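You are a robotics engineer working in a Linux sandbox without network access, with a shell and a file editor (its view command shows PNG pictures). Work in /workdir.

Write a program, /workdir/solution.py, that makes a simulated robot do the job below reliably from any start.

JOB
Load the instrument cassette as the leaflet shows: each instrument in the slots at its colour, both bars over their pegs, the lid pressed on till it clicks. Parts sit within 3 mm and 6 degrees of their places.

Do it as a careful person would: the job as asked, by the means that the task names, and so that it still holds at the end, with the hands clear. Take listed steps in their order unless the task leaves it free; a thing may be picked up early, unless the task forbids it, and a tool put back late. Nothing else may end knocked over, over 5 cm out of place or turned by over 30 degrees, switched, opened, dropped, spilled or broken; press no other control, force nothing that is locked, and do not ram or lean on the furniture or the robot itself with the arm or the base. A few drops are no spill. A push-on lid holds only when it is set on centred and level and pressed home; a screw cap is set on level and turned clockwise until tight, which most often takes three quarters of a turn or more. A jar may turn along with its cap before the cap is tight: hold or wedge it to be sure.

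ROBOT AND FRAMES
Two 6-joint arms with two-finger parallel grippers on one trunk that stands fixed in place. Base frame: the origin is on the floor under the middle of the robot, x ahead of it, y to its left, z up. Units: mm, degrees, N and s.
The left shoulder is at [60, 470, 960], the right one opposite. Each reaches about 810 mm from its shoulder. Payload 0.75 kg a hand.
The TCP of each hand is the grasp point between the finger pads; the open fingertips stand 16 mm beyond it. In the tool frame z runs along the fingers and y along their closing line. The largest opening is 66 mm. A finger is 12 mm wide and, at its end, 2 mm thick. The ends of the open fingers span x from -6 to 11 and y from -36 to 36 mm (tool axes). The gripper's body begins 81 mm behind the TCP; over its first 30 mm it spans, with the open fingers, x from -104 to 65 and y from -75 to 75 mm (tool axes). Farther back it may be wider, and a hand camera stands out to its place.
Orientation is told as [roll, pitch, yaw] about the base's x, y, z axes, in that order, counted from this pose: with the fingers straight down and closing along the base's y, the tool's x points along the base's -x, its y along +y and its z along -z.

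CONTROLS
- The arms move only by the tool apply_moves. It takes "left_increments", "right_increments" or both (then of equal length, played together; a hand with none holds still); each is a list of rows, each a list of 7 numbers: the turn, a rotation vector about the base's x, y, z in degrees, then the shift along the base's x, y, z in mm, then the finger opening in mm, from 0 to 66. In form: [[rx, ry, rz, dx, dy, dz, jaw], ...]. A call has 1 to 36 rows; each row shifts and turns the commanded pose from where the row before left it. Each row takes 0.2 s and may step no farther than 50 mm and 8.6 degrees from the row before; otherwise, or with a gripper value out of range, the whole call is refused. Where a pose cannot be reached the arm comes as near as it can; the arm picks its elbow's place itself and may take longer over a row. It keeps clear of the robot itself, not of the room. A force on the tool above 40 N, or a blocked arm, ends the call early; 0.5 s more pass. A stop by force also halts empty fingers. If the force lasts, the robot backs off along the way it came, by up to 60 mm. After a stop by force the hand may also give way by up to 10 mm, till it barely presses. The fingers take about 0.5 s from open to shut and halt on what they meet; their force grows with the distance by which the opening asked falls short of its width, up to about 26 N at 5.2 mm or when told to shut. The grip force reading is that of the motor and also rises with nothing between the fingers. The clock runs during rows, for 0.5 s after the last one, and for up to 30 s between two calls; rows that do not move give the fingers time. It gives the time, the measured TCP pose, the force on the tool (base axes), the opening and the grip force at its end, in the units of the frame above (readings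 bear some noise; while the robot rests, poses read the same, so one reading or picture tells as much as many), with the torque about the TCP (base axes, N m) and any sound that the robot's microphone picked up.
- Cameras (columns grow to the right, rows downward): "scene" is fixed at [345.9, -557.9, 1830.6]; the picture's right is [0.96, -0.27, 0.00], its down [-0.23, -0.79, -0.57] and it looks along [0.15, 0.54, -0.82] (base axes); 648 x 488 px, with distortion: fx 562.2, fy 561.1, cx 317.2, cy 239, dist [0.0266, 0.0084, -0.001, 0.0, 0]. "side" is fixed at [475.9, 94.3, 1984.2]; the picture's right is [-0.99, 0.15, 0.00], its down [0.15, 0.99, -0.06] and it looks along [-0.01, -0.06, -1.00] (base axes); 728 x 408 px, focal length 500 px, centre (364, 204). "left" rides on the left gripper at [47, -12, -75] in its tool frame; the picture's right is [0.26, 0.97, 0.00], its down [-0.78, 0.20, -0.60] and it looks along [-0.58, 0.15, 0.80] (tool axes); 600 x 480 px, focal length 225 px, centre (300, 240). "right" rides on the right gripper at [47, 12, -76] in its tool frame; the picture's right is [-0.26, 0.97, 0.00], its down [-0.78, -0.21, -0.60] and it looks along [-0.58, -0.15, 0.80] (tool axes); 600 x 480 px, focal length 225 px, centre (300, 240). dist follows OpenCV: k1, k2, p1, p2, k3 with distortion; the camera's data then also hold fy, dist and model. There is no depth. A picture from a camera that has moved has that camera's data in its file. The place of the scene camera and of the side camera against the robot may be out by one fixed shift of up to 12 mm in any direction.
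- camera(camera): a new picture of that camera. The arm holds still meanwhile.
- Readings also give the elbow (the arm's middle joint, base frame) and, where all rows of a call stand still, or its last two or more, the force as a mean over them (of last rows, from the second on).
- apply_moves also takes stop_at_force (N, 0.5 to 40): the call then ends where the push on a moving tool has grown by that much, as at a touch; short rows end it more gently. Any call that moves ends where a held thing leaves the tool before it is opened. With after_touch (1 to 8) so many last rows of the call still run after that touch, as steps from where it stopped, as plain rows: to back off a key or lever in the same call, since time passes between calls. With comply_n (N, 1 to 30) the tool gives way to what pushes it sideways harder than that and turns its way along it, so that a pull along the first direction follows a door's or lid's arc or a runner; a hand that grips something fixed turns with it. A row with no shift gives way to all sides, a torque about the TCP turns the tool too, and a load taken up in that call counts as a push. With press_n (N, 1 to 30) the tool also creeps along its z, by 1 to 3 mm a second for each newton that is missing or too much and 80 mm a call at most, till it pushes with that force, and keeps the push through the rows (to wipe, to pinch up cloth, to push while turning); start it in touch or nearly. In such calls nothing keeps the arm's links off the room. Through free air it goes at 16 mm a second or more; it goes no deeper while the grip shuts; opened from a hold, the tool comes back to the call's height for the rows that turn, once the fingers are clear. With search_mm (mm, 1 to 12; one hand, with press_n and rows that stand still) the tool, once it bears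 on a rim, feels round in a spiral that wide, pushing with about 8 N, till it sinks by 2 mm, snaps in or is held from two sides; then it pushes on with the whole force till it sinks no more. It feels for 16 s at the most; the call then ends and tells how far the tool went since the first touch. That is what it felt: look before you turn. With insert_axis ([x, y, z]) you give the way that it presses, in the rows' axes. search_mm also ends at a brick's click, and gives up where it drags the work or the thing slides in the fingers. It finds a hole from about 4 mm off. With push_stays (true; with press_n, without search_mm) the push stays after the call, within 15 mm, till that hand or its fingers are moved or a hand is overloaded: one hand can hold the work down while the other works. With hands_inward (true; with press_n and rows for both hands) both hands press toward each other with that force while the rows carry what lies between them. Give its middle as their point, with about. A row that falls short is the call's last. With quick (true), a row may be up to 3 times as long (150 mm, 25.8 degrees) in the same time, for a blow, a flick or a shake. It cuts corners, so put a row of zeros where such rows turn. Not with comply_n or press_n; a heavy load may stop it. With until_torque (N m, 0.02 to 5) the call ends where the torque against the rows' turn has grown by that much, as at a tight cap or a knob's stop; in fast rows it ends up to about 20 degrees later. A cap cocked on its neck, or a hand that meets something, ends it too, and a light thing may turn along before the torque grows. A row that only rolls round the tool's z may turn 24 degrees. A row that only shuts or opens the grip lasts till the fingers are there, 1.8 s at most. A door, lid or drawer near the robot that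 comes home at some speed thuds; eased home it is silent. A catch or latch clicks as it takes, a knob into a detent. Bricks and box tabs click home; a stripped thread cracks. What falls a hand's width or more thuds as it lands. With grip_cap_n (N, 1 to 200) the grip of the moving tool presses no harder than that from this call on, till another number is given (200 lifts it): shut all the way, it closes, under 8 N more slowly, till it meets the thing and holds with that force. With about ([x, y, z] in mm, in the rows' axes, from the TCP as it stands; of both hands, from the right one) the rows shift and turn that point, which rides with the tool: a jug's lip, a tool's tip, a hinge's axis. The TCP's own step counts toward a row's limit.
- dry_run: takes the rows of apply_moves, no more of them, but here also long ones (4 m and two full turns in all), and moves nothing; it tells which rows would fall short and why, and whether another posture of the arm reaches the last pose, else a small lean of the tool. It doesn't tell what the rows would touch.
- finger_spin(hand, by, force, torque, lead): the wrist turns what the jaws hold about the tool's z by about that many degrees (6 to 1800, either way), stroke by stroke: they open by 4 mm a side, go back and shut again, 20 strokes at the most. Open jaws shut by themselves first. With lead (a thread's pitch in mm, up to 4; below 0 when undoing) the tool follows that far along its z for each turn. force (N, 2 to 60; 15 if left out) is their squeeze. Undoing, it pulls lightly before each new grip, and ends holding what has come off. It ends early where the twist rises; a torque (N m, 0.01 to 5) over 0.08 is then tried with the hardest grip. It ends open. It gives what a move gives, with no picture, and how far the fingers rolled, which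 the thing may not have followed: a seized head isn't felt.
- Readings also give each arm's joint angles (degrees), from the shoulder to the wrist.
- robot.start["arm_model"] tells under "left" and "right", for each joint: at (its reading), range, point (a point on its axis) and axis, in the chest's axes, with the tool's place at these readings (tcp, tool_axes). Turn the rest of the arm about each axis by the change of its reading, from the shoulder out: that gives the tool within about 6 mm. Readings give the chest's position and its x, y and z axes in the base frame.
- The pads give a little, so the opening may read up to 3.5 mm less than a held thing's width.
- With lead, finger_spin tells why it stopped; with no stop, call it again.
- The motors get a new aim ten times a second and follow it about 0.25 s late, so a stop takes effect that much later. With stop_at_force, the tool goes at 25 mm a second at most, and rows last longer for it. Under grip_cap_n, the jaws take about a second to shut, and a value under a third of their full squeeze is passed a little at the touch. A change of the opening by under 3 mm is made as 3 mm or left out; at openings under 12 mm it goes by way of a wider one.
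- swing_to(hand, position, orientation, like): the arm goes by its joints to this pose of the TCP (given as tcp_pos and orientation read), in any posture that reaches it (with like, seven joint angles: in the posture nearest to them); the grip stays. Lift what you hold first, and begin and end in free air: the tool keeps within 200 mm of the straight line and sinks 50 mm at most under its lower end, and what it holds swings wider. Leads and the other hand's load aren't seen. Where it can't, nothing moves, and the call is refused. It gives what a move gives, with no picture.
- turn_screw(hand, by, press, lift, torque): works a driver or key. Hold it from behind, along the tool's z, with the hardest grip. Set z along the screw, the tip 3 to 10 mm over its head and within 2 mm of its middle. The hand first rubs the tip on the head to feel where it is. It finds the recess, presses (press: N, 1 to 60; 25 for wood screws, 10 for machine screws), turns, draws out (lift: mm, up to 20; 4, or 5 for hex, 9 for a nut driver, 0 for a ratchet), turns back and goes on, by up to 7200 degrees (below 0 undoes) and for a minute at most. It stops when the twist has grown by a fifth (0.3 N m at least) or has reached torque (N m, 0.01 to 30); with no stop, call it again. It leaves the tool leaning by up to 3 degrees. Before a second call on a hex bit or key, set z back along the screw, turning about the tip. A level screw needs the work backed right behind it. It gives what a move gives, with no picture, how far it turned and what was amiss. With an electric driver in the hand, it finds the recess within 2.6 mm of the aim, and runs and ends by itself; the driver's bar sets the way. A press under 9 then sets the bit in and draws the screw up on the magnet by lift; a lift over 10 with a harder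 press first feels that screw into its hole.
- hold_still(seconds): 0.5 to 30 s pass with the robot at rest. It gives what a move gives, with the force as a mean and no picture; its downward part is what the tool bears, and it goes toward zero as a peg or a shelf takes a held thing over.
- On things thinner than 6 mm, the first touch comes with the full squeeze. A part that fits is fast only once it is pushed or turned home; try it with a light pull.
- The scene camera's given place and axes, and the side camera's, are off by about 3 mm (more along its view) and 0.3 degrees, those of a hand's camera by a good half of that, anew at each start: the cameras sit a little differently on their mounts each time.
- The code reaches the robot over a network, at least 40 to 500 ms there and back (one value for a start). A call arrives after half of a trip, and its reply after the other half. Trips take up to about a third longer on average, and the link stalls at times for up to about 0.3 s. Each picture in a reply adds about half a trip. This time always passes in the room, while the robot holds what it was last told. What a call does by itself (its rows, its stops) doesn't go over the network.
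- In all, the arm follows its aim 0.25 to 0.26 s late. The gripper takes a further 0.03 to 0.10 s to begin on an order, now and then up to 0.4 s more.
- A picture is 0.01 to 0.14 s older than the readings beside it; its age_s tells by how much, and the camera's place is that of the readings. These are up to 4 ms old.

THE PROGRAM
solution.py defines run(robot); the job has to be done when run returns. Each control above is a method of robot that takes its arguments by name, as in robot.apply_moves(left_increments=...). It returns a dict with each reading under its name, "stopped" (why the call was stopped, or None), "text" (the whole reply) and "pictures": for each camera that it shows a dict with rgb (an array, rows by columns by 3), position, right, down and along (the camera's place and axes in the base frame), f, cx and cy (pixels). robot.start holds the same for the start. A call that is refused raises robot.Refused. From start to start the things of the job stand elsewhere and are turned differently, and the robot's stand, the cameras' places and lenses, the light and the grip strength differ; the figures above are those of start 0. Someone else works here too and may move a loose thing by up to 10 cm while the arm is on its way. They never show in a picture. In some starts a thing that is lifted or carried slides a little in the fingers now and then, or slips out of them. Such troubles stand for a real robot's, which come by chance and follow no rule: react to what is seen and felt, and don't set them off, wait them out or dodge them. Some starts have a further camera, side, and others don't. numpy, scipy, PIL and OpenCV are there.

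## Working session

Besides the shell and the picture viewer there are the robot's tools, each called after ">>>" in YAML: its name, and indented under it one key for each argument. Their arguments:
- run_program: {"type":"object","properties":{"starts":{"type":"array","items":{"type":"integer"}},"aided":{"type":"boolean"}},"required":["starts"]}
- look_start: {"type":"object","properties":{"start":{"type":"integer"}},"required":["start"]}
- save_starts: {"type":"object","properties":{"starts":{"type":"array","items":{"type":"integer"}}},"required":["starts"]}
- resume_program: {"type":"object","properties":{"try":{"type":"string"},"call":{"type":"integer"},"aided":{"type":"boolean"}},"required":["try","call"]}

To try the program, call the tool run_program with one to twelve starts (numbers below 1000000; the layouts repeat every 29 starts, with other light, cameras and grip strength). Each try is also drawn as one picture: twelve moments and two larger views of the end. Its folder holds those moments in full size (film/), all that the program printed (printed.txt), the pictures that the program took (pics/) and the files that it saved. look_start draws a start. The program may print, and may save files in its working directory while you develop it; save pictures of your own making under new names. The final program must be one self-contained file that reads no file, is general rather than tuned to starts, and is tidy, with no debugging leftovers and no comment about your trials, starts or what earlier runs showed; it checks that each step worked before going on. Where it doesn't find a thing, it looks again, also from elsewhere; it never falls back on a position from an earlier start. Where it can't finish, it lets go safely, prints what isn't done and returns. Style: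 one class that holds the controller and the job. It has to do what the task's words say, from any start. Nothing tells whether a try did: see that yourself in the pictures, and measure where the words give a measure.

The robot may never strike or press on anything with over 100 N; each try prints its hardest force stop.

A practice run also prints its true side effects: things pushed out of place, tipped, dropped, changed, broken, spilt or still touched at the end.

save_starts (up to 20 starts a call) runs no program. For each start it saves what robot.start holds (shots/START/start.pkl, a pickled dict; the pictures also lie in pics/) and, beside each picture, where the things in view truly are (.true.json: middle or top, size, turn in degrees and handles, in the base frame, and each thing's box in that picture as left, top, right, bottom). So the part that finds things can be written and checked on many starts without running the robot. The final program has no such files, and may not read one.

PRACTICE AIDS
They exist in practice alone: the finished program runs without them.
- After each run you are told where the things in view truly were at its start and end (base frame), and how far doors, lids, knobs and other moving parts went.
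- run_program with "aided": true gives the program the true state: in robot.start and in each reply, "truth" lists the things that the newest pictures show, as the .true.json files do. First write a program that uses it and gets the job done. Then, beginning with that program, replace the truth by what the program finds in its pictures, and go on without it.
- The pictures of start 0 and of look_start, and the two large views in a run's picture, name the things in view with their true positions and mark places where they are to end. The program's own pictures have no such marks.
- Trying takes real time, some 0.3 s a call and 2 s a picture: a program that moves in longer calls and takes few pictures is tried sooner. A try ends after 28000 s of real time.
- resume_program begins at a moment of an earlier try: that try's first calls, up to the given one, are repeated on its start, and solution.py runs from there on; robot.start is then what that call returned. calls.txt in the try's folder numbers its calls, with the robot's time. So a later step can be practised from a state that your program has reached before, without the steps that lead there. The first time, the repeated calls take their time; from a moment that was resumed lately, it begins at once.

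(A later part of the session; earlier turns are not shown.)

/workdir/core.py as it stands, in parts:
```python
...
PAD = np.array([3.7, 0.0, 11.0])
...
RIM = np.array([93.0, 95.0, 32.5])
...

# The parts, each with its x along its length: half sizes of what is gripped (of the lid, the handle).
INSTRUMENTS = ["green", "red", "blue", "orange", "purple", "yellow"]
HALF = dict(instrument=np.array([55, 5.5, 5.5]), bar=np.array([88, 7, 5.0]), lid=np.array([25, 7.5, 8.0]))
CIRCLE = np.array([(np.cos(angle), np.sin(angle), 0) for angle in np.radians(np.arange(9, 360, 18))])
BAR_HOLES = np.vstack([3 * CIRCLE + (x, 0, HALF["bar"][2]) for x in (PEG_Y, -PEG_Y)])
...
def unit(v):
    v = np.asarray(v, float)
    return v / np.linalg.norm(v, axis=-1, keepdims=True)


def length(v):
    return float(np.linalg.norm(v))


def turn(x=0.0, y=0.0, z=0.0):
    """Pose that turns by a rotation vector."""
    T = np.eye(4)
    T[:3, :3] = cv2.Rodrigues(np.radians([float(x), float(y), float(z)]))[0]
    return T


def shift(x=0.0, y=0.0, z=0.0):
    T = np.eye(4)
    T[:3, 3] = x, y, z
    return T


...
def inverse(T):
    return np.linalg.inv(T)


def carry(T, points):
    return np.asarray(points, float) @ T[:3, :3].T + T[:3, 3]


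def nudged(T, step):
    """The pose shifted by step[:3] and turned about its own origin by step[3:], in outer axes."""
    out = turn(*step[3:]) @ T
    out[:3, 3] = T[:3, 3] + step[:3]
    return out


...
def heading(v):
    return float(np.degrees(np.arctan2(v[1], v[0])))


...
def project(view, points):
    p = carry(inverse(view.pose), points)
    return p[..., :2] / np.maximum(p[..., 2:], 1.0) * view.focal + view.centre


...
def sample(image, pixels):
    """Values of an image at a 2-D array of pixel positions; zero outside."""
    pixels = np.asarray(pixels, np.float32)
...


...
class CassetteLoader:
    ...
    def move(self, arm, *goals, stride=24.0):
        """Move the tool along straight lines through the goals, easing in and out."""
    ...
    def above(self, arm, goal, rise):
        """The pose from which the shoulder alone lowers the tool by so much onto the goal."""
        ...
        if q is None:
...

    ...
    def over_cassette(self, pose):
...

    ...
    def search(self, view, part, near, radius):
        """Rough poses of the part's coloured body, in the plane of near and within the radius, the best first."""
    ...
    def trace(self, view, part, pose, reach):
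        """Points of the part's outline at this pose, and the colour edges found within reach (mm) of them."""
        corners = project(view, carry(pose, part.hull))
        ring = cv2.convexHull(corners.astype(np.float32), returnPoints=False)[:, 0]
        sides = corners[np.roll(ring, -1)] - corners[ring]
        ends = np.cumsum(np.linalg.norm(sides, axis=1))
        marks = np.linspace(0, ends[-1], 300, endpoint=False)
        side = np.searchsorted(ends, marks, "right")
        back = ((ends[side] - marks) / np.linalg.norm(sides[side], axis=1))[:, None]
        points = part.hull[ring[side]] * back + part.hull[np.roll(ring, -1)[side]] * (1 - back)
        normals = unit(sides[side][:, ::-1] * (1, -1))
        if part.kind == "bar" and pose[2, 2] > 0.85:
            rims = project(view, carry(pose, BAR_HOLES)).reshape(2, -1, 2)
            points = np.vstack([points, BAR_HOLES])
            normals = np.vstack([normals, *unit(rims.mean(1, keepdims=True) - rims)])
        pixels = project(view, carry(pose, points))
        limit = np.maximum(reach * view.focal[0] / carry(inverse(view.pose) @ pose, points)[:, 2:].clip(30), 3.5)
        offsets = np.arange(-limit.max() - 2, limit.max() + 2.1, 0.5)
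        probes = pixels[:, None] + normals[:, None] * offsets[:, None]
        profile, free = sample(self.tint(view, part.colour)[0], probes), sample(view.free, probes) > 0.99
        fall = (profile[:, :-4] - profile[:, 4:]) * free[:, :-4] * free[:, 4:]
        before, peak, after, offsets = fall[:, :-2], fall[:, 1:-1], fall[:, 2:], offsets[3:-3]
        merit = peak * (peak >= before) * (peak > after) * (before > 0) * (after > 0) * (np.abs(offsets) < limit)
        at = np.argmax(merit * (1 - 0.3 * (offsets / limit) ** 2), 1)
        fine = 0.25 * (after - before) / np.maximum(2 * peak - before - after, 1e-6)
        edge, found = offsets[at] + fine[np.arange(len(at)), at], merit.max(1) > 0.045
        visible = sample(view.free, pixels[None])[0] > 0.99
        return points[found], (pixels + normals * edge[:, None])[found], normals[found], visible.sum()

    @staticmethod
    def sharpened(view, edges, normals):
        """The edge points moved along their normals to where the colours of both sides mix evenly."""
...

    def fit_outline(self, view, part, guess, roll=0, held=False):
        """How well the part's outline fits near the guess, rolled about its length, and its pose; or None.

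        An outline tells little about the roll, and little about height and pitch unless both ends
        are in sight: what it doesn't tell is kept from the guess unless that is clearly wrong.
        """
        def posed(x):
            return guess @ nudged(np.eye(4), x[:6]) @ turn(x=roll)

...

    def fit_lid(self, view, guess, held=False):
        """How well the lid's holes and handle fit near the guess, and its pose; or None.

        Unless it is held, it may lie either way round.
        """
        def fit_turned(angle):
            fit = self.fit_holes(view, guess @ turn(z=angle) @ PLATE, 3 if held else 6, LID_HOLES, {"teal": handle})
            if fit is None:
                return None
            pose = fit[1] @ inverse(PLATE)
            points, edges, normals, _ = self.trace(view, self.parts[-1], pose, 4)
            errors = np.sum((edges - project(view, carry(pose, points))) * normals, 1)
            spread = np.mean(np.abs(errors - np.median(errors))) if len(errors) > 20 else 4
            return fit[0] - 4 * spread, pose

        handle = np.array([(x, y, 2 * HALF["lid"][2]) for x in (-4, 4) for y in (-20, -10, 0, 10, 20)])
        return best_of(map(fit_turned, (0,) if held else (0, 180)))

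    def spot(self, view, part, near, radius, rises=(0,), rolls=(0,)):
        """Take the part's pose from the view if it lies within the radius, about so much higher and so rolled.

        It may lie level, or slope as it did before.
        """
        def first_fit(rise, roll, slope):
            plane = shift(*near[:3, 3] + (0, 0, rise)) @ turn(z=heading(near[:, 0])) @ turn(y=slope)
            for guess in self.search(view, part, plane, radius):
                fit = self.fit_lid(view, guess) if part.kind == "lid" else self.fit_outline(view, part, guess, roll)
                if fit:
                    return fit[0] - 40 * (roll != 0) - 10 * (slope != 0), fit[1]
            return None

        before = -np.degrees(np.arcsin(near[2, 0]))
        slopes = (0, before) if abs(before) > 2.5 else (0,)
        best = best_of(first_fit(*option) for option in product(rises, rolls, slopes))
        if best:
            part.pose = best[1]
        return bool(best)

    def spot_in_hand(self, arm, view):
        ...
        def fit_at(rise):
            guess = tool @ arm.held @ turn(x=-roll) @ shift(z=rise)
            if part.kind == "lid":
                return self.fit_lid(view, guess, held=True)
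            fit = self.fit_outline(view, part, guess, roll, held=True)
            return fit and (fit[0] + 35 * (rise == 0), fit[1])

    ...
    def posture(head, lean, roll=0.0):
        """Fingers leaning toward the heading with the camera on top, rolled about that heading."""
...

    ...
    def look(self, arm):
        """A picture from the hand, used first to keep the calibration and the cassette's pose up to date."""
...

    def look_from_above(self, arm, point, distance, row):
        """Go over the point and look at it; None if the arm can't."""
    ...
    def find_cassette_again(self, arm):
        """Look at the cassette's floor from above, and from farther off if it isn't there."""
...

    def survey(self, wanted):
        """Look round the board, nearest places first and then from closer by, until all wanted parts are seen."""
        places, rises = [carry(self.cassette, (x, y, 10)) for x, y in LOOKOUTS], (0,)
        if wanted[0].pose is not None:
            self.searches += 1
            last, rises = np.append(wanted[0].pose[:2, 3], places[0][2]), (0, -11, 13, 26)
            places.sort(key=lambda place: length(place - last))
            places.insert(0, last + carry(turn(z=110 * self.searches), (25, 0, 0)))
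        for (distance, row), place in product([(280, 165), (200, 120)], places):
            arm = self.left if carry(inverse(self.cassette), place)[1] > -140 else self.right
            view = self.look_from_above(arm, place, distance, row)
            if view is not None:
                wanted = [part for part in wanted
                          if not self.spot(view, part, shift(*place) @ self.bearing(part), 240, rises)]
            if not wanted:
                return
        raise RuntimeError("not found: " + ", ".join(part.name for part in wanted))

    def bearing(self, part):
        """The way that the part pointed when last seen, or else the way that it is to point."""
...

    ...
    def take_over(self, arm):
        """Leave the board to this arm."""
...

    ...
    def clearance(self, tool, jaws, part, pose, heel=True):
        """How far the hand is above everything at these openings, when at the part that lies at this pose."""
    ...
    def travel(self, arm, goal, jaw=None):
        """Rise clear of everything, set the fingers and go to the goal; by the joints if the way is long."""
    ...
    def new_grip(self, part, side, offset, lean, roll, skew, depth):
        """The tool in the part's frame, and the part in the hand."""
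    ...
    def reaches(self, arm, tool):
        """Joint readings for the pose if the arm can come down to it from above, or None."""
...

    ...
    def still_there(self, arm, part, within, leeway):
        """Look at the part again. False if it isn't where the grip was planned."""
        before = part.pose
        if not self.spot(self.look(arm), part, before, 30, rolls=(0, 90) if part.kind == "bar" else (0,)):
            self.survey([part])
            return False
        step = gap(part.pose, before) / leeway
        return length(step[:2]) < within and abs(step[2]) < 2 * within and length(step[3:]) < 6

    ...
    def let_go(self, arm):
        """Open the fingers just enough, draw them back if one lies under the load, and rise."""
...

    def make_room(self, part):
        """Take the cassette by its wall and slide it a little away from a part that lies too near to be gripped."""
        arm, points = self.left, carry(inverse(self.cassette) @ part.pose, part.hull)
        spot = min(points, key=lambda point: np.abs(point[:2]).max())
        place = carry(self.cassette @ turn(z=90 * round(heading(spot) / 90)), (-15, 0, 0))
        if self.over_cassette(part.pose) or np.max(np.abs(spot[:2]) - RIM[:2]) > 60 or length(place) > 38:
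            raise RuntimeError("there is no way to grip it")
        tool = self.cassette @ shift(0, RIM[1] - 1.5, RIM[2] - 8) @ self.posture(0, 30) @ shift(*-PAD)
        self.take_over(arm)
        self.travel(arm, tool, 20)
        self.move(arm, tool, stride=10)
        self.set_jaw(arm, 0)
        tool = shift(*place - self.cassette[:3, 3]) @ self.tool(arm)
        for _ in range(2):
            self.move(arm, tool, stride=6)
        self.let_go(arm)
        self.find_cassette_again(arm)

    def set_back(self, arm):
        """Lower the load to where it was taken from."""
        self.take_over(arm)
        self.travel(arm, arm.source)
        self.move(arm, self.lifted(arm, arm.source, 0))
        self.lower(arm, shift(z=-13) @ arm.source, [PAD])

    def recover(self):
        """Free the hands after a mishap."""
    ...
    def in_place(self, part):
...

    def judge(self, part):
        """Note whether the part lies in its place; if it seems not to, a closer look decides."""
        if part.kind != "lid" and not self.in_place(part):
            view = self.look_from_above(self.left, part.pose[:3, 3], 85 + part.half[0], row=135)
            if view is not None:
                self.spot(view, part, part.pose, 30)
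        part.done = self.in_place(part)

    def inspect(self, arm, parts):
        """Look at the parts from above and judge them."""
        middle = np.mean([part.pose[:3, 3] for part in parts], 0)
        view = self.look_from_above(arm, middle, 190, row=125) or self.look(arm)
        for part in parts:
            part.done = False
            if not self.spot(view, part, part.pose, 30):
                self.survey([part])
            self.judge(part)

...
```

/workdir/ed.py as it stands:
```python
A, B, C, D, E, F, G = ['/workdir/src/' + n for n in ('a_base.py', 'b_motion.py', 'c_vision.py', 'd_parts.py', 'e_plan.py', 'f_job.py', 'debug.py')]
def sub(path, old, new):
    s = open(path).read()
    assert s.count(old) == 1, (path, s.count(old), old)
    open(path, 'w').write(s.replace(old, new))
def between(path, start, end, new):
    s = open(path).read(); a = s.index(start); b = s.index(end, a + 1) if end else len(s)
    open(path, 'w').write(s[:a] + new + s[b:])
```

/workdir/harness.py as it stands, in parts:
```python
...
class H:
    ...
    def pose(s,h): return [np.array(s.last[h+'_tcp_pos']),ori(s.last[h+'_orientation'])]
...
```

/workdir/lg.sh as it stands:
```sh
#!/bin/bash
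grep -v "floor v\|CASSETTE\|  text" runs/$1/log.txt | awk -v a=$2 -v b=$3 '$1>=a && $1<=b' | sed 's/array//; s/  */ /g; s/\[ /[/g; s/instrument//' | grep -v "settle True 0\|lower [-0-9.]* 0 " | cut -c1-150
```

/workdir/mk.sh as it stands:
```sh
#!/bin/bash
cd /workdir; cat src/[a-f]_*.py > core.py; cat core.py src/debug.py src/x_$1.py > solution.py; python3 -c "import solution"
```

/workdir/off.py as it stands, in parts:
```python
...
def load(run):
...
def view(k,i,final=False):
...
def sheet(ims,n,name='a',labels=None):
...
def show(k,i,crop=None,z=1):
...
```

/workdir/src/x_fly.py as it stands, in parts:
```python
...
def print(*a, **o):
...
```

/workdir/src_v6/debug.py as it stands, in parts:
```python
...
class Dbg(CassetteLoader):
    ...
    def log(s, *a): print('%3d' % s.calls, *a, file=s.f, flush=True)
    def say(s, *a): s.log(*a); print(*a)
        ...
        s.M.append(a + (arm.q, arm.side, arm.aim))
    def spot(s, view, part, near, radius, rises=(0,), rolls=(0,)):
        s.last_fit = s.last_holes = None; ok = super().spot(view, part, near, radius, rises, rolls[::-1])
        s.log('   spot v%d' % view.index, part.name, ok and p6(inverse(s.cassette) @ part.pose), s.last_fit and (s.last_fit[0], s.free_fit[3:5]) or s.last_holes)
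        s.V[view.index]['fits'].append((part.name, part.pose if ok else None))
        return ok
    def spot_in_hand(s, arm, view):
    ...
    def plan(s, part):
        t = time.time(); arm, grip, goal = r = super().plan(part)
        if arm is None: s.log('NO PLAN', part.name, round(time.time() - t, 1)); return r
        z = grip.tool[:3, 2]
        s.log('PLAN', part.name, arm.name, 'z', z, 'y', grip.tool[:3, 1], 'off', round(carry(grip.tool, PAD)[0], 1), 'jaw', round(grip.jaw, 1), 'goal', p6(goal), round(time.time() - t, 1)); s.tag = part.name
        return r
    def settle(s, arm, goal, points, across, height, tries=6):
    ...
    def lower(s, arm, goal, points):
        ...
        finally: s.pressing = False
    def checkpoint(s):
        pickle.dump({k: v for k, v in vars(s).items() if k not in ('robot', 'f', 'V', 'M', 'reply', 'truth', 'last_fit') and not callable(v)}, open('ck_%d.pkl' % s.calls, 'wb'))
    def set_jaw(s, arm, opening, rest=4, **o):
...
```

View /workdir/v/a.png

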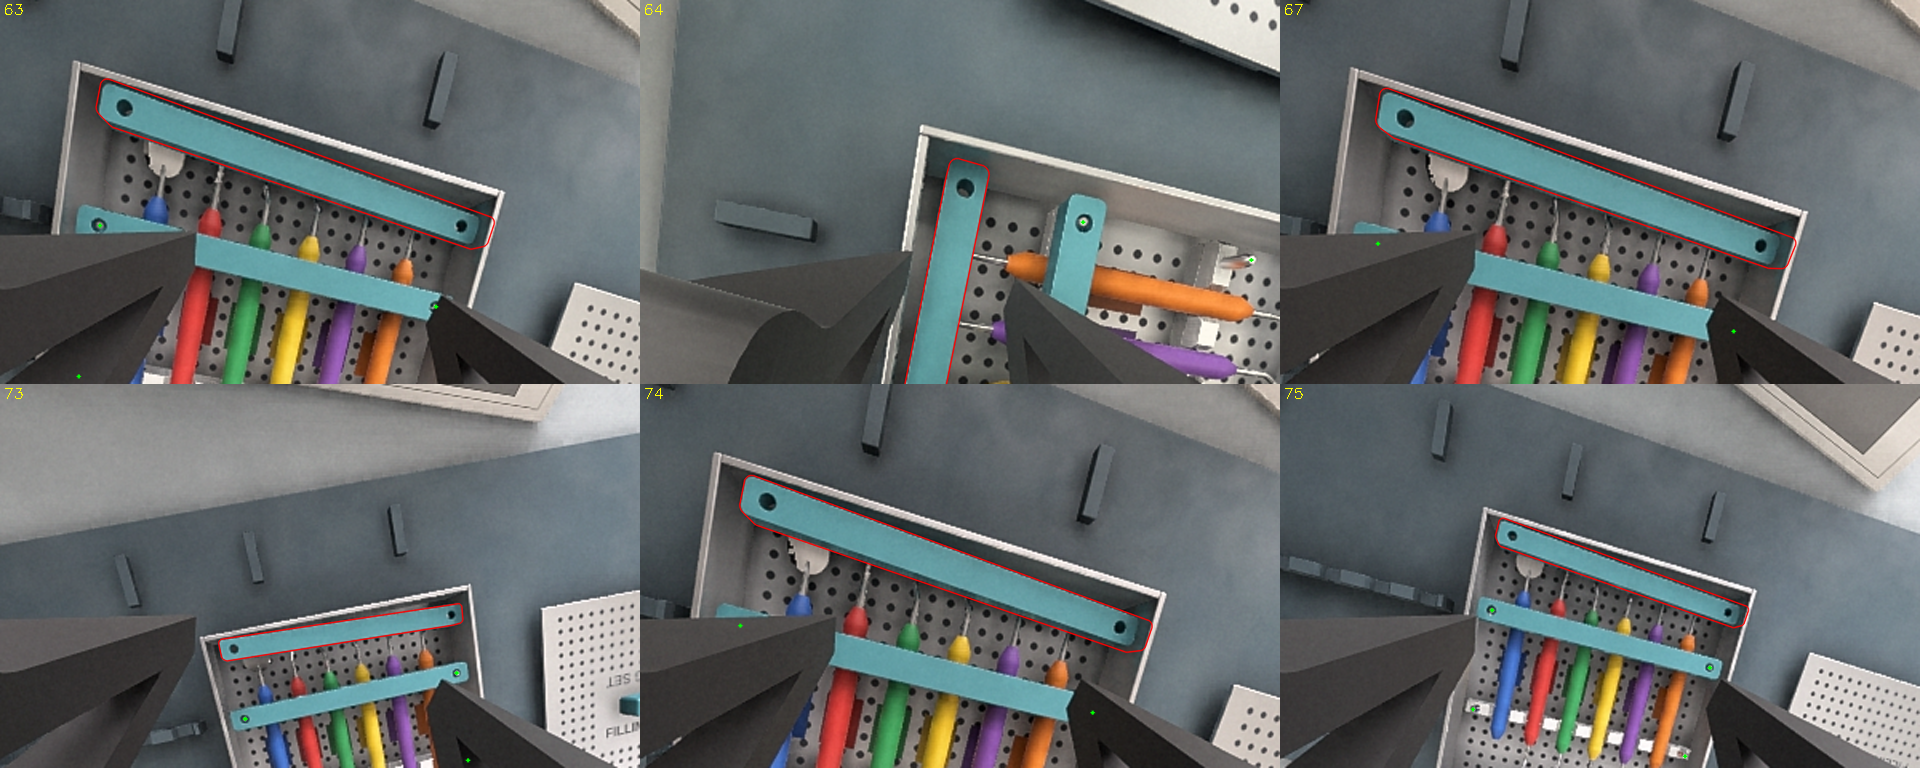

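```bash
cd /workdir && cp -r src src_v7 && cat > u43.py <<'E'
from off import *
import time
def p6(T): return np.round(np.append(T[:3,3], [np.degrees(np.arcsin(T[2,1])), np.degrees(np.arcsin(T[2,0])), heading(T[:,0])]), 1)
k=load(sys.argv[1]); I=list(map(int,sys.argv[2:])); ims=[]
for i in I:
    d=k.L['V'][i]; v=view(k,i); name=d['fits'][0][0]
    for p in k.parts: p.pose=d['parts'][p.name]
    part=[p for p in k.parts if p.name==name][0]; near=part.pose; R=[]; t=time.time()
    for z,slope in product((0,10,20,30,40),(0,8,-8)):
        plane=shift(*near[:2,3],z)@turn(z=heading(near[:,0]))@turn(y=slope)
        for g in k.search(v,part,plane,45):
            for roll in (0,90) if part.kind=='bar' else (0,):
                f=k.fit_outline(v,part,g,roll)
                if f: R.append((round(f[0]-40*(roll!=0)-10*(slope!=0)),z,slope,roll,p6(inverse(d['cassette'])@f[1]),k.last_fit[0],f[1]))
            break
    R.sort(key=lambda r:-r[0]); print(i,name,round(time.time()-t,1),len(R))
    for r in R[:3]: print('   ',*r[:-1])
    d['fits']=[(name,R[0][-1])] if R else []
    ims.append(show(k,i,(100,0,500,260),1.6))
sheet(ims,3,labels=I)
E
./mk.sh job; python3 u43.py 046_start424 63 67 74 76 80 82 88 91; python3 u43.py 046_start418 56 68 74 80 58 70
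```

```text
63 second bar 3.1 29
    267 0 0 0 [ 88.2   9.5  -1.3   0.   -0.  -93.2] (292, 223, 340, -0.46, 1)
    239 10 0 0 [ 83.8   2.8  11.3  -0.   -1.2 -92.8] (299, 226, 340, -1.11, 1)
    237 30 0 90 [ 78.   -4.7  27.7  90.   -0.  -93.2] (284, 231, 300, -0.35, 1)
67 second bar 3.1 30
    256 10 0 0 [ 83.6   3.6  11.4   0.   -0.  -93. ] (303, 234, 340, -0.97, 1)
    246 20 0 90 [ 78.4  -4.4  27.2  90.   -0.  -93. ] (280, 236, 300, -0.13, 1)
    245 30 0 90 [ 78.3  -4.4  27.2  90.   -0.  -93. ] (281, 236, 300, -0.13, 1)
74 second bar 3.1 30
    261 30 0 0 [ 77.3  -4.6  27.5   0.   -0.  -93.1] (309, 216, 340, -0.43, 1)
    251 0 0 0 [ 83.7  -8.9   9.7   0.   -0.  -93. ] (287, 226, 340, -0.92, 1)
    248 10 0 0 [ 83.6  -8.8   9.8   0.   -0.  -93. ] (286, 223, 340, -0.92, 1)
76 second bar 3.1 29
    287 20 0 0 [ 79.2  -3.6  21.4   0.   -3.  -92.1] (329, 238, 340, -0.13, 1)
    265 30 0 0 [ 77.1  -5.5  27.5   0.   -1.4 -92.7] (307, 222, 340, -0.48, 1)
    251 30 -8 0 [ 77.3  -3.4  27.    0.2   1.6 -93.7] (304, 214, 340, -0.3, 1)
80 second bar 3.2 19
    315 40 0 0 [ 76.9 -10.8  42.6   0.1   4.4 -91.8] (293, 269, 340, 0.38, 1)
    302 40 -8 0 [ 76.7 -10.3  43.3   0.3   5.3 -92.1] (292, 265, 340, 0.34, 1)
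    267 40 8 0 [ 76.4  -1.9  44.4   0.2   3.  -91.3] (240, 227, 340, 0.06, 1)
82 second bar 3.1 17
    280 20 -8 0 [ 77.4  -8.1  41.9   0.3   5.7 -92.1] (294, 249, 340, 0.54, 1)
    278 40 0 0 [ 76.1   0.1  46.1   0.1   4.3 -91.6] (242, 228, 340, 0.01, 1)
    263 10 0 0 [ 79.3  -9.3  36.4  -0.    0.  -90.1] (304, 234, 340, 0.83, 1)
88 second bar 3.2 24
    295 40 0 0 [ 79.6  -7.2  35.7   0.    3.7 -91.4] (292, 251, 340, 0.45, 1)
    284 40 -8 0 [ 79.5  -5.9  36.    0.3   5.1 -91.9] (292, 251, 340, 0.47, 1)
    275 20 -8 0 [ 79.2  -3.3  36.8   0.4   8.  -93. ] (284, 242, 340, 0.49, 1)
91 second bar 3.2 26
    283 10 -8 0 [ 87.7  -5.7  15.1   0.4   8.  -93.1] (255, 244, 340, 0.16, 1)
    281 20 0 0 [ 82.9  -6.7  27.3   0.   -2.8 -88.9] (314, 233, 340, 0.24, 1)
    280 30 0 0 [ 82.9  -6.8  27.3   0.   -2.8 -88.9] (314, 232, 340, 0.22, 1)
56 first bar 3.1 26
    292 30 0 90 [ 61.   50.9  32.1  81.2  -8.8 -87.4] (300, 282, 300, -0.03, 1)
    290 40 0 90 [ 61.   50.9  32.1  81.2  -8.8 -87.4] (300, 280, 300, -0.07, 1)
    282 20 0 0 [ 66.6  42.8  15.7  -0.   -6.1 -88.4] (280, 243, 340, -0.6, 1)
68 first bar 3.1 28
    301 10 0 0 [ 68.7  35.   10.1   0.1  -5.8 -76.1] (284, 266, 340, -0.72, 1)
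    293 30 0 90 [ 59.3  46.1  30.9  82.5  -7.5 -75.5] (299, 285, 300, -0.27, 1)
    282 10 8 0 [ 69.4  32.3   9.9   0.   -8.  -75.3] (285, 260, 340, -0.79, 1)
74 first bar 3.1 22
    288 0 0 0 [ 60.   57.6   6.2   0.1  -6.3 -72.1] (286, 251, 340, -0.67, 1)
    286 10 0 0 [ 59.8  56.9   7.3   0.1  -6.6 -72. ] (286, 255, 340, -0.79, 1)
    281 0 8 0 [ 60.3  57.1   5.6   0.3  -8.  -71.5] (287, 253, 340, -0.64, 1)
80 first bar 3.0 30
    216 20 0 0 [ 73.9  52.5  20.    0.    0.  -52.7] (240, 222, 288, -0.47, 0)
    213 10 0 0 [ 74.3  56.8  10.   -0.    0.  -52.7] (240, 219, 292, 0.44, 0)
    185 0 0 0 [ 84.6  48.2   0.   -0.    0.  -52.7] (251, 231, 320, 1.24, 0)
58 first bar 2.9 30
    299 0 0 0 [ 71.9  36.3   0.2   0.   -0.  -78.8] (291, 274, 340, -0.92, 1)
    291 0 8 0 [ 71.1  40.    0.3   1.8  -7.8 -77.8] (281, 272, 340, -0.83, 1)
    284 10 8 0 [ 70.9  34.6  10.1   1.8  -7.8 -77.8] (289, 278, 340, -1.06, 1)
70 first bar 3.0 30
    298 0 0 0 [ 55.1  47.9  -1.7  -0.   -0.  -72.6] (292, 268, 340, -0.81, 1)
    287 0 8 0 [ 55.6  46.9   2.3   0.5  -8.  -72.9] (292, 272, 340, -0.92, 1)
    285 10 0 90 [ 57.2  43.7  18.8  90.   -0.  -72.6] (300, 277, 300, 0.27, 1)
```

View /workdir/v/a.png

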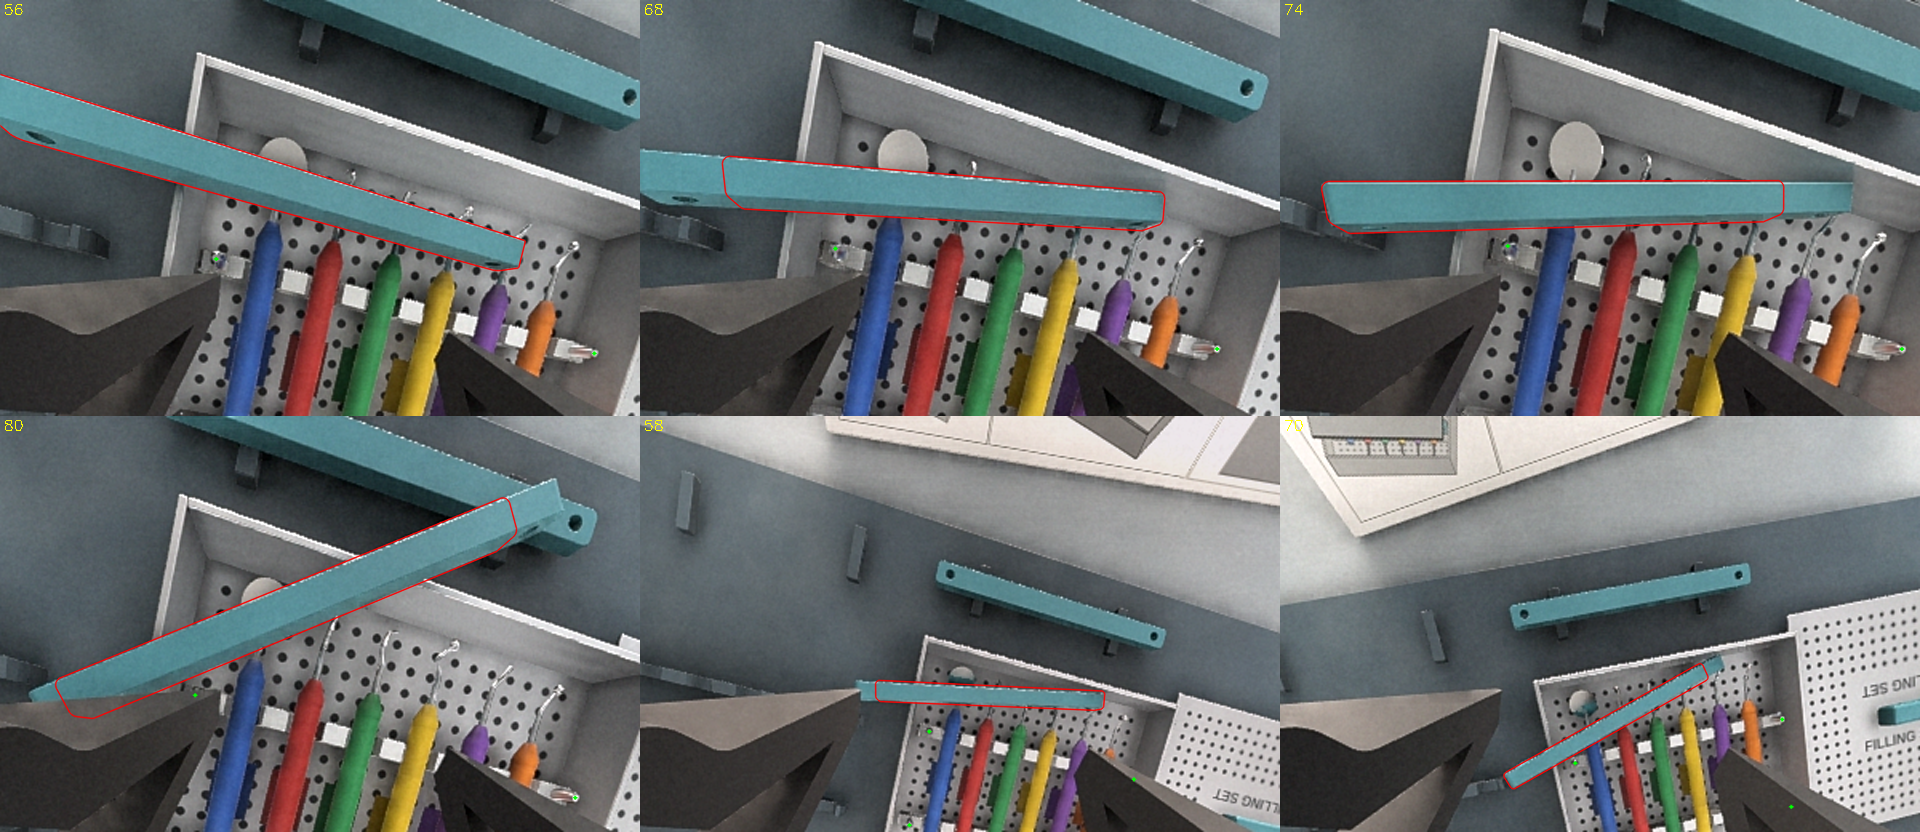

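```bash
cd /workdir && cat > e11.py <<'E'
from ed import *
sub(D, '''        visible = sample(view.free, pixels[None])[0] > 0.99
        return points[found], (pixels + normals * edge[:, None])[found], normals[found], visible.sum()
''', '''        edges, visible = pixels + normals * edge[:, None], sample(view.free, pixels[None])[0] > 0.99
        if reach <= 2:
            edges = self.sharpened(view, edges, normals)
        return points[found], edges[found], normals[found], visible
''')
between(D, '    def fit_outline(', '    def fit_lid(', '''    def fit_outline(self, views, part, guess, roll=0, held=False):
        """How well the part's outline fits near the guess, rolled about its length, and its pose; or None.

        An outline tells little about the roll, and a single one little about height and pitch unless both
        ends are in sight: what it doesn't tell is kept from the guess unless that is clearly wrong.
        """
        def posed(x):
            return guess @ nudged(np.eye(4), x[:6]) @ turn(x=roll)

        def misfit(x):
            pixels = np.vstack([project(view, carry(posed(x), trace[0])) for view, trace in zip(views, traces)])
            errors = np.sum((pixels - edges) * normals, 1) + x[6]
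            return np.sign(errors) * softness * np.sqrt(np.log1p((errors / softness) ** 2))

        doubts = np.array((2.5, 1, 1.5, 1.5, 2, 1, 1) if held else (8, 8, 8, 2, 2.5, 8, 1), float)
        axis = unit(project(views[0], carry(guess, (1, 0, 0))) - project(views[0], guess[:3, 3]))
        x, height = np.zeros(7), doubts[2]
        for reach, softness in [(7, 3.0), (4, 1.5), (2, 0.7), (1.6, 0.7), (1.2, 0.5)]:
            traces = [self.trace(view, part, posed(x), reach) for view in views]
            points, edges, normals, visible = map(np.concatenate, zip(*traces))
            if len(points) < 40:
                return None
            whole = len(views) > 1 or all(length(normals[end * points[:, 0] > 0] @ axis) > 1.4 for end in (1, -1))
            doubts[2], doubts[6] = height if whole else 0.05, 1 if reach > 2 else 0.4
            x = least_squares(lambda x: np.concatenate([misfit(x) / 1.3, x / doubts]), x, method="lm",
                              xtol=1e-4, ftol=1e-4).x
            if reach == 2:
                self.free_fit = x.copy()
                if held:
                    kept = 0 if whole and part.kind == "bar" else 2
                else:
                    kept = 2.5 if whole else 90
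                doubts[3:5] = np.where(np.abs(x[3:5]) < (5, kept), 0.02, doubts[3:5])
        support, visible = np.sum(np.abs(misfit(x)) < 0.6) / len(views), visible.sum() / len(views)
        self.last_fit = (len(points), int(support), int(visible), round(float(x[6]), 2), int(whole)), edges
        score = support - visible - 70 * x[6] ** 2 if held else support + 50 * whole - 30 * x[6] ** 2
        return (score, posed(x)) if support > max(40, 0.45 * visible) else None

''')
sub(D, '''    def spot(self, view, part, near, radius, rises=(0,), rolls=(0,)):
        """Take the part's pose from the view if it lies''', '''    def spot(self, views, part, near, radius, rises=(0,), rolls=(0,)):
        """Take the part's pose from the views if it lies''')
sub(D, '''            for guess in self.search(view, part, plane, radius):
                fit = self.fit_lid(view, guess) if part.kind == "lid" else self.fit_outline(view, part, guess, roll)
''', '''            for guess in self.search(view, part, plane, radius):
                fit = self.fit_lid(view, guess) if part.kind == "lid" else self.fit_outline(views, part, guess, roll)
''')
sub(D, '''        before = -np.degrees(np.arcsin(near[2, 0]))
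''', '''        view, before = views[0], -np.degrees(np.arcsin(near[2, 0]))
''')
sub(D, 'fit = self.fit_outline(view, part, guess, roll, held=True)', 'fit = self.fit_outline([view], part, guess, roll, held=True)')
sub(E, 'if not self.spot(view, part, shift(*place)', 'if not self.spot([view], part, shift(*place)')
sub(F, '''        if not self.spot(self.look(arm), part, before, 30, rolls=(0, 90) if part.kind == "bar" else (0,)):
            self.survey([part])
            return False
''', '''        if not self.spot([self.look(arm)], part, before, 30, rolls=ROLLS[part.kind]):
            self.survey([part])
            self.judge(part)
            return False
''')
between(F, '    def judge(', '    def inspect(', '''    def judge(self, part):
        """Note whether the part lies in its place; if it seems not to, a closer look from both sides decides."""
        if part.kind != "lid" and not self.in_place(part):
            near = shift(*part.pose[:2, 3], self.cassette[2, 3] + 15) @ self.bearing(part)
            views = [self.look_from_above(self.left, carry(near, (0, side, 0)), 95 + part.half[0], row=125)
                     for side in (35, -35)]
            if all(views):
                self.spot(views, part, near, 50, (0, -12, 12, -24, 24), ROLLS[part.kind])
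        part.done = self.in_place(part)

''')
sub(F, 'if not self.spot(view, part, part.pose, 30):', 'if not self.spot([view], part, part.pose, 30):')
sub(A, '''# The parts, each with its x along its length: half sizes of what is gripped (of the lid, the handle).
''', '''# The parts, each with its x along its length: half sizes of what is gripped (of the lid, the handle),
# and the rolls at which it may lie.
''')
sub(A, '''CIRCLE = np''', '''ROLLS = dict(instrument=(0,), bar=(0, 90), lid=(0,))
CIRCLE = np''')
sub(G, '''    def spot(s, view, part, near, radius, rises=(0,), rolls=(0,)):
        s.last_fit = s.last_holes = None; ok = super().spot(view, part,''', '''    def spot(s, views, part, near, radius, rises=(0,), rolls=(0,)):
        view = views[-1]; s.last_fit = s.last_holes = None; ok = super().spot(views, part,''')
sub(G, '''        s.V[view.index]['fits'].append((part.name, part.pose if ok else None))
''', '''        for v in views: s.V[v.index]['fits'].append((part.name, part.pose if ok else None))
''')
sub(G, "s.log('   spot v%d' % view.index,", "s.log('   spot v%d' % view.index + '+' * (len(views) - 1),")
E
python3 e11.py && ./mk.sh job && cat > u44.py <<'E'
from off import *
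import time
def p6(T): return np.round(np.append(T[:3,3], [np.degrees(np.arcsin(T[2,1])), np.degrees(np.arcsin(T[2,0])), heading(T[:,0])]), 1)
ims=[];lab=[]
for run,pairs in [('046_start424',[(63,64),(67,68),(76,77),(88,89)]),('046_start418',[(56,57),(68,69),(74,75),(80,81)])]:
  k=load(run)
  for pair in pairs:
    d=k.L['V'][pair[0]]; V=[view(k,i) for i in pair]; name=d['fits'][0][0]
    for p in k.parts: p.pose=d['parts'][p.name]
    part=[p for p in k.parts if p.name==name][0]; t=time.time()
    near=shift(*part.pose[:2,3],15)@k.bearing(part)
    ok=k.spot(V,part,near,50,(0,-12,12,-24,24),(0,90))
    e=[carry(inverse(shift(*part.pose[:3,3])@k.bearing(part)),v.pose[:3,3]) for v in V]
    print(pair,ok,p6(inverse(d['cassette'])@part.pose),round(time.time()-t,1),'sight',[round(np.degrees(np.arctan2(x[1],x[2]))) for x in e])
    d['fits']=[(name,part.pose)]; ims.append(show(k,pair[0],(60,0,500,220),1.1)); lab.append(pair)
sheet(ims,4,labels=lab)
E
python3 u44.py
```

```text
(63, 64) True [ 78.7  -3.8  22.   -0.   -2.9 -92.3] 2.1 sight [-17, 5]
(67, 68) True [ 79.7  -3.8  22.6   6.6  -3.1 -92. ] 2.0 sight [-16, -15]
(76, 77) True [ 79.3  -3.5  21.3   0.   -3.  -92. ] 2.1 sight [-18, -8]
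(88, 89) True [ 81.3  -7.8  31.2  -0.8  -0.  -90. ] 2.1 sight [-17, 19]
(56, 57) True [ 58.1  53.4  39.3  90.   -0.  -90.9] 2.1 sight [-19, 16]
(68, 69) True [ 58.4  44.5  34.5  83.9  -6.1 -76. ] 2.1 sight [-18, 13]
(74, 75) True [ 61.9  63.2  -4.6   0.1  -7.2 -71.8] 2.1 sight [-17, 8]
(80, 81) True [ 65.4  54.2  39.2  90.    0.  -52.7] 2.1 sight [-16, 13]
```

View /workdir/v/a.png

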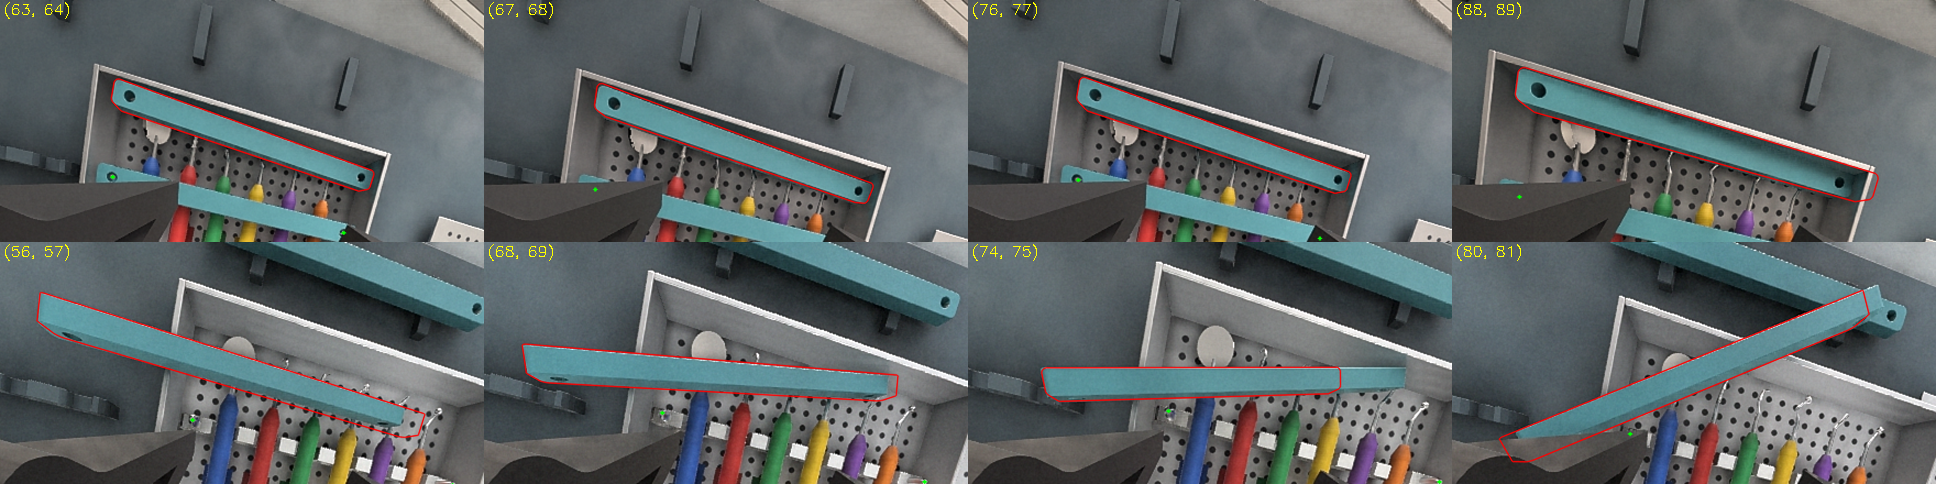

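```bash
cd /workdir && cat > e12.py <<'E'
from ed import *
between(F, '    def make_room(', '    def set_back(', '''    def slide_cassette(self, place):
        """Take the cassette by its wall and slide it to the place."""
        arm = self.left
        tool = self.cassette @ shift(0, RIM[1] - 1.5, RIM[2] - 8) @ self.posture(0, 30) @ shift(*-PAD)
        self.take_over(arm)
        self.travel(arm, tool, 20)
        self.move(arm, tool, stride=10)
        self.set_jaw(arm, 0)
        tool = shift(*place - self.cassette[:3, 3]) @ self.tool(arm)
        for _ in range(2):
            self.move(arm, tool, stride=6)
        self.let_go(arm)
        self.find_cassette_again(arm)

    def draw_in(self, part):
        """Set the fingertips lightly on the part and draw it a little toward the cassette's middle."""
        for arm, lean, roll, skew in product(self.arms.values(), (25, 40, 55), (0, 15, -15), range(0, 360, 45)):
            tool = part.pose @ self.new_grip(part, 0, 0, lean, roll, skew, -part.half[2]).tool
            if self.reaches(arm, tool) is not None and self.clearance(tool, (1,), part, part.pose) > 2:
                break
        else:
            raise RuntimeError("there is no way to get at it")
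        self.take_over(arm)
        self.travel(arm, tool, 1)
        self.move(arm, self.above(arm, tool, 12))
        self.settle(arm, self.above(arm, tool, 12), [PAD], 1.0, 3.0)
        self.lower(arm, shift(z=-6) @ tool, [PAD])
        self.move(arm, shift(*22 * unit((self.cassette - part.pose)[:2, 3]), -3) @ self.tool(arm), stride=5)
        self.let_go(arm)
        self.inspect(arm, [part])

    def make_room(self, part):
        """Free a part that can't be gripped: slide the cassette away if it lies just outside, or else draw it in."""
        points = carry(inverse(self.cassette) @ part.pose, part.hull)
        spot = min(points, key=lambda point: np.abs(point[:2]).max())
        place = carry(self.cassette @ turn(z=90 * round(heading(spot) / 90)), (-15, 0, 0))
        part.missed.clear()
        if self.over_cassette(part.pose) or np.max(np.abs(spot[:2]) - RIM[:2]) > 60 or length(place) > 38:
            self.draw_in(part)
        else:
            self.slide_cassette(place)

''')
sub(F, '''                if arm is None:
                    self.make_room(part)
''', '''                if arm is None or (len(part.missed) > 1 and self.over_cassette(part.pose)):
                    self.make_room(part)
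''')
sub(G, '''    def checkpoint(s):''', '''    def draw_in(s, part):
        b = p6(inverse(s.cassette) @ part.pose); c = s.calls
        try: super().draw_in(part)
        finally: s.say('DRAW', 'c%d' % c, b, '->', p6(inverse(s.cassette) @ part.pose))
    def checkpoint(s):''')
E
python3 e12.py && ls runs/046_start424/ck_* runs/046_start418/ck_* runs/046_start419/ck_* | tr '\n' ' '; sed -i "s/^RESUME = .*/RESUME = ('046_start424', 306)/" src/debug.py; cat > src/x_res.py <<'E'
def body(k):
    k.prepare = lambda: None
    part = next(a.load for a in k.arms.values() if a.load)
    k.recover(); k.survey([part]); k.judge(part)
    if FORCE: part.missed = [0, 0]
    k.load(part)
FORCE = True
E
./mk.sh res; sed -n '303,309p' runs/046_start424/calls.txt | cut -c1-100
```

```text
runs/046_start418/ck_110.pkl runs/046_start418/ck_142.pkl runs/046_start418/ck_168.pkl runs/046_start418/ck_191.pkl runs/046_start418/ck_213.pkl runs/046_start418/ck_242.pkl runs/046_start418/ck_258.pkl runs/046_start418/ck_320.pkl runs/046_start418/ck_35.pkl runs/046_start418/ck_367.pkl runs/046_start418/ck_418.pkl runs/046_start418/ck_453.pkl runs/046_start418/ck_48.pkl runs/046_start418/ck_98.pkl runs/046_start419/ck_112.pkl runs/046_start419/ck_143.pkl runs/046_start419/ck_172.pkl runs/046_start419/ck_199.pkl runs/046_start419/ck_221.pkl runs/046_start419/ck_248.pkl runs/046_start419/ck_263.pkl runs/046_start419/ck_294.pkl runs/046_start419/ck_330.pkl runs/046_start419/ck_377.pkl runs/046_start419/ck_41.pkl runs/046_start419/ck_424.pkl runs/046_start419/ck_433.pkl runs/046_start419/ck_441.pkl runs/046_start419/ck_455.pkl runs/046_start419/ck_469.pkl runs/046_start419/ck_477.pkl runs/046_start419/ck_491.pkl runs/046_start419/ck_505.pkl runs/046_start419/ck_519.pkl runs/046_start419/ck_58.pkl runs/046_start419/ck_99.pkl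 runs/046_start424/ck_117.pkl runs/046_start424/ck_139.pkl runs/046_start424/ck_150.pkl runs/046_start424/ck_185.pkl runs/046_start424/ck_213.pkl runs/046_start424/ck_238.pkl runs/046_start424/ck_284.pkl runs/046_start424/ck_306.pkl runs/046_start424/ck_332.pkl runs/046_start424/ck_348.pkl runs/046_start424/ck_370.pkl runs/046_start424/ck_378.pkl runs/046_start424/ck_412.pkl runs/046_start424/ck_423.pkl runs/046_start424/ck_443.pkl runs/046_start424/ck_455.pkl runs/046_start424/ck_468.pkl runs/046_start424/ck_47.pkl runs/046_start424/ck_490.pkl runs/046_start424/ck_72.pkl runs/046_start424/ck_84.pkl 303 614.0 s apply_moves
304 616.1 s apply_moves
305 618.5 s apply_moves
306 620.2 s apply_moves
307 621.4 s apply_moves
308 623.1 s apply_moves
309 625.8 s apply_moves
```

>>> resume_program:
  try: "046_start424"
  call: 306

```text
start 424: the program ran to its end; ended at 809 s after 69 calls; force stops 0; side effects: none; picture: runs/047_start424/film.png
truly, at the start (base frame, mm): blue mirror middle [446.0, 294.0, 925.0], turned -80.0 degrees; red explorer middle [415.0, 383.0, 925.0], turned -80.0 degrees; green scaler middle [442.0, 231.0, 925.0], turned -80.0 degrees; yellow excavator middle [421.0, 353.0, 925.0], turned -80.0 degrees; purple plugger middle [436.0, 261.0, 925.0], turned -80.0 degrees; orange burnisher middle [426.0, 322.0, 925.0], turned -80.0 degrees; retaining bar middle [573.0, 321.0, 921.0], turned -80.0 degrees; retaining bar middle [607.0, 124.0, 921.0], turned -80.0 degrees; cassette lid middle [479.0, -153.0, 920.0], turned 98.0 degrees; instrument cassette middle [463.0, 106.0, 927.0], turned -80.0 degrees; instrument board middle [505.0, 101.0, 914.0], turned -80.0 degrees
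truly, at the end (base frame, mm): blue mirror middle [465.0, 171.0, 926.0], turned -80.0 degrees; red explorer middle [455.0, 144.0, 926.0], turned -81.0 degrees; green scaler middle [458.0, 119.0, 926.0], turned -80.0 degrees; yellow excavator middle [463.0, 94.0, 926.0], turned -81.0 degrees; purple plugger middle [467.0, 69.0, 926.0], turned -80.0 degrees; orange burnisher middle [468.0, 45.0, 926.0], turned -80.0 degrees; retaining bar middle [496.0, 113.0, 936.0], turned -80.0 degrees; retaining bar middle [430.0, 101.0, 936.0], turned -80.0 degrees; cassette lid middle [479.0, -153.0, 920.0], turned 98.0 degrees; instrument cassette middle [463.0, 107.0, 927.0], turned -80.0 degrees; instrument board middle [505.0, 101.0, 914.0], turned -80.0 degrees; leaflet middle [813.0, 151.0, 1033.0], turned -95.0 degrees
DRAW c319 [ 78.8  -4.2  21.6   0.   -2.9 -92.3] -> [ 59.3  -1.5  20.5   0.   -0.  -90.1]
ok sec 0.5 -1.0 c319 p8
```

```bash
cd /workdir && sed -i "s/^RESUME = .*/RESUME = ('046_start418', 258)/" src/debug.py; sed -i 's/FORCE = True/FORCE = False/' src/x_res.py; ./mk.sh res; ./lg.sh 047_start424 306 345
```

```text
308 jaw 7.0 5.9 0.0
315 spot v0 second bar [88.9 -18.1 -3.2 0. -0. -93.4] ((303, 211, 340, -1.61, 1), ([1.77, 2.86]))
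319 spot v2+ second bar [78.8 -4.2 21.6 0. -2.9 -92.3] ((371, 158, 283, -1.08, 1), ([4.44, -4.13]))
319 NO PLAN second bar 91.1
325 settle True 1 [-1.2 2.2 -2.2] -> [0.2 -0.2 -2.3] F [5.5, -3.8, 1.7]
327 lower -2.2 2 [-0.6 0.3 -2.2] F [-4.0, 1.8, 0.0]
329 jaw 7.0 5.9 0.6
336 spot v3 second bar [59.5 -1.6 20.3 4.4 0.1 -90.1] ((340, 317, 340, -0.44, 1), ([5.76, -2.33]))
340 spot v5+ second bar [59.3 -1.5 20.5 0. -0. -90.1] ((470, 203, 334, -0.51, 1), ([-1.96, -0.08]))
340 DRAW c319 [78.8 -4.2 21.6 0. -2.9 -92.3] -> [59.3 -1.5 20.5 0. -0. -90.1]
340 PLAN second bar left z [0.5 -0.19 -0.84] y [-0. -0.97 0.22] off 20.0 jaw 21.4 goal [-34. 0. 23.5 0. 0. -90. ] 8.1
345 spot v6 second bar [59.6 -1.3 20. 0. 0. -90. ] ((280, 249, 318, 0.74, 1), ([4.84, 0.02]))
```

>>> resume_program:
  try: "046_start418"
  call: 258

```text
start 418: the program ran to its end; ended at 746 s after 80 calls; force stops 0; side effects: none; picture: runs/048_start418/film.png
truly, at the start (base frame, mm): blue mirror middle [466.0, 233.0, 925.0], turned -93.0 degrees; red explorer middle [457.0, 327.0, 925.0], turned -93.0 degrees; green scaler middle [448.0, 172.0, 925.0], turned -93.0 degrees; yellow excavator middle [455.0, 296.0, 925.0], turned -93.0 degrees; purple plugger middle [449.0, 203.0, 925.0], turned -93.0 degrees; orange burnisher middle [453.0, 265.0, 925.0], turned -93.0 degrees; retaining bar middle [596.0, 230.0, 921.0], turned -93.0 degrees; retaining bar middle [585.0, 30.0, 921.0], turned -93.0 degrees; cassette lid middle [447.0, -176.0, 922.0], turned -93.0 degrees; instrument cassette middle [440.0, 45.0, 927.0], turned -93.0 degrees; instrument board middle [479.0, 31.0, 914.0], turned -93.0 degrees
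truly, at the end (base frame, mm): blue mirror middle [461.0, 91.0, 926.0], turned -93.0 degrees; red explorer middle [444.0, 67.0, 926.0], turned -93.0 degrees; green scaler middle [444.0, 42.0, 926.0], turned -93.0 degrees; yellow excavator middle [441.0, 17.0, 926.0], turned -93.0 degrees; purple plugger middle [441.0, -8.0, 926.0], turned -93.0 degrees; orange burnisher middle [438.0, -32.0, 926.0], turned -93.0 degrees; retaining bar middle [477.0, 28.0, 936.0], turned -93.0 degrees; retaining bar middle [585.0, 30.0, 921.0], turned -93.0 degrees; cassette lid middle [447.0, -176.0, 922.0], turned -93.0 degrees; instrument cassette middle [443.0, 30.0, 927.0], turned -93.0 degrees; instrument board middle [479.0, 31.0, 914.0], turned -93.0 degrees; leaflet middle [786.0, 6.0, 1033.0], turned -84.0 degrees; folded scrub top middle [703.0, -461.0, 929.0], turned -92.0 degrees; folded scrub top middle [708.0, -457.0, 909.0], turned -95.0 degrees
ok fir 0.2 -1.3 c272 p13
```

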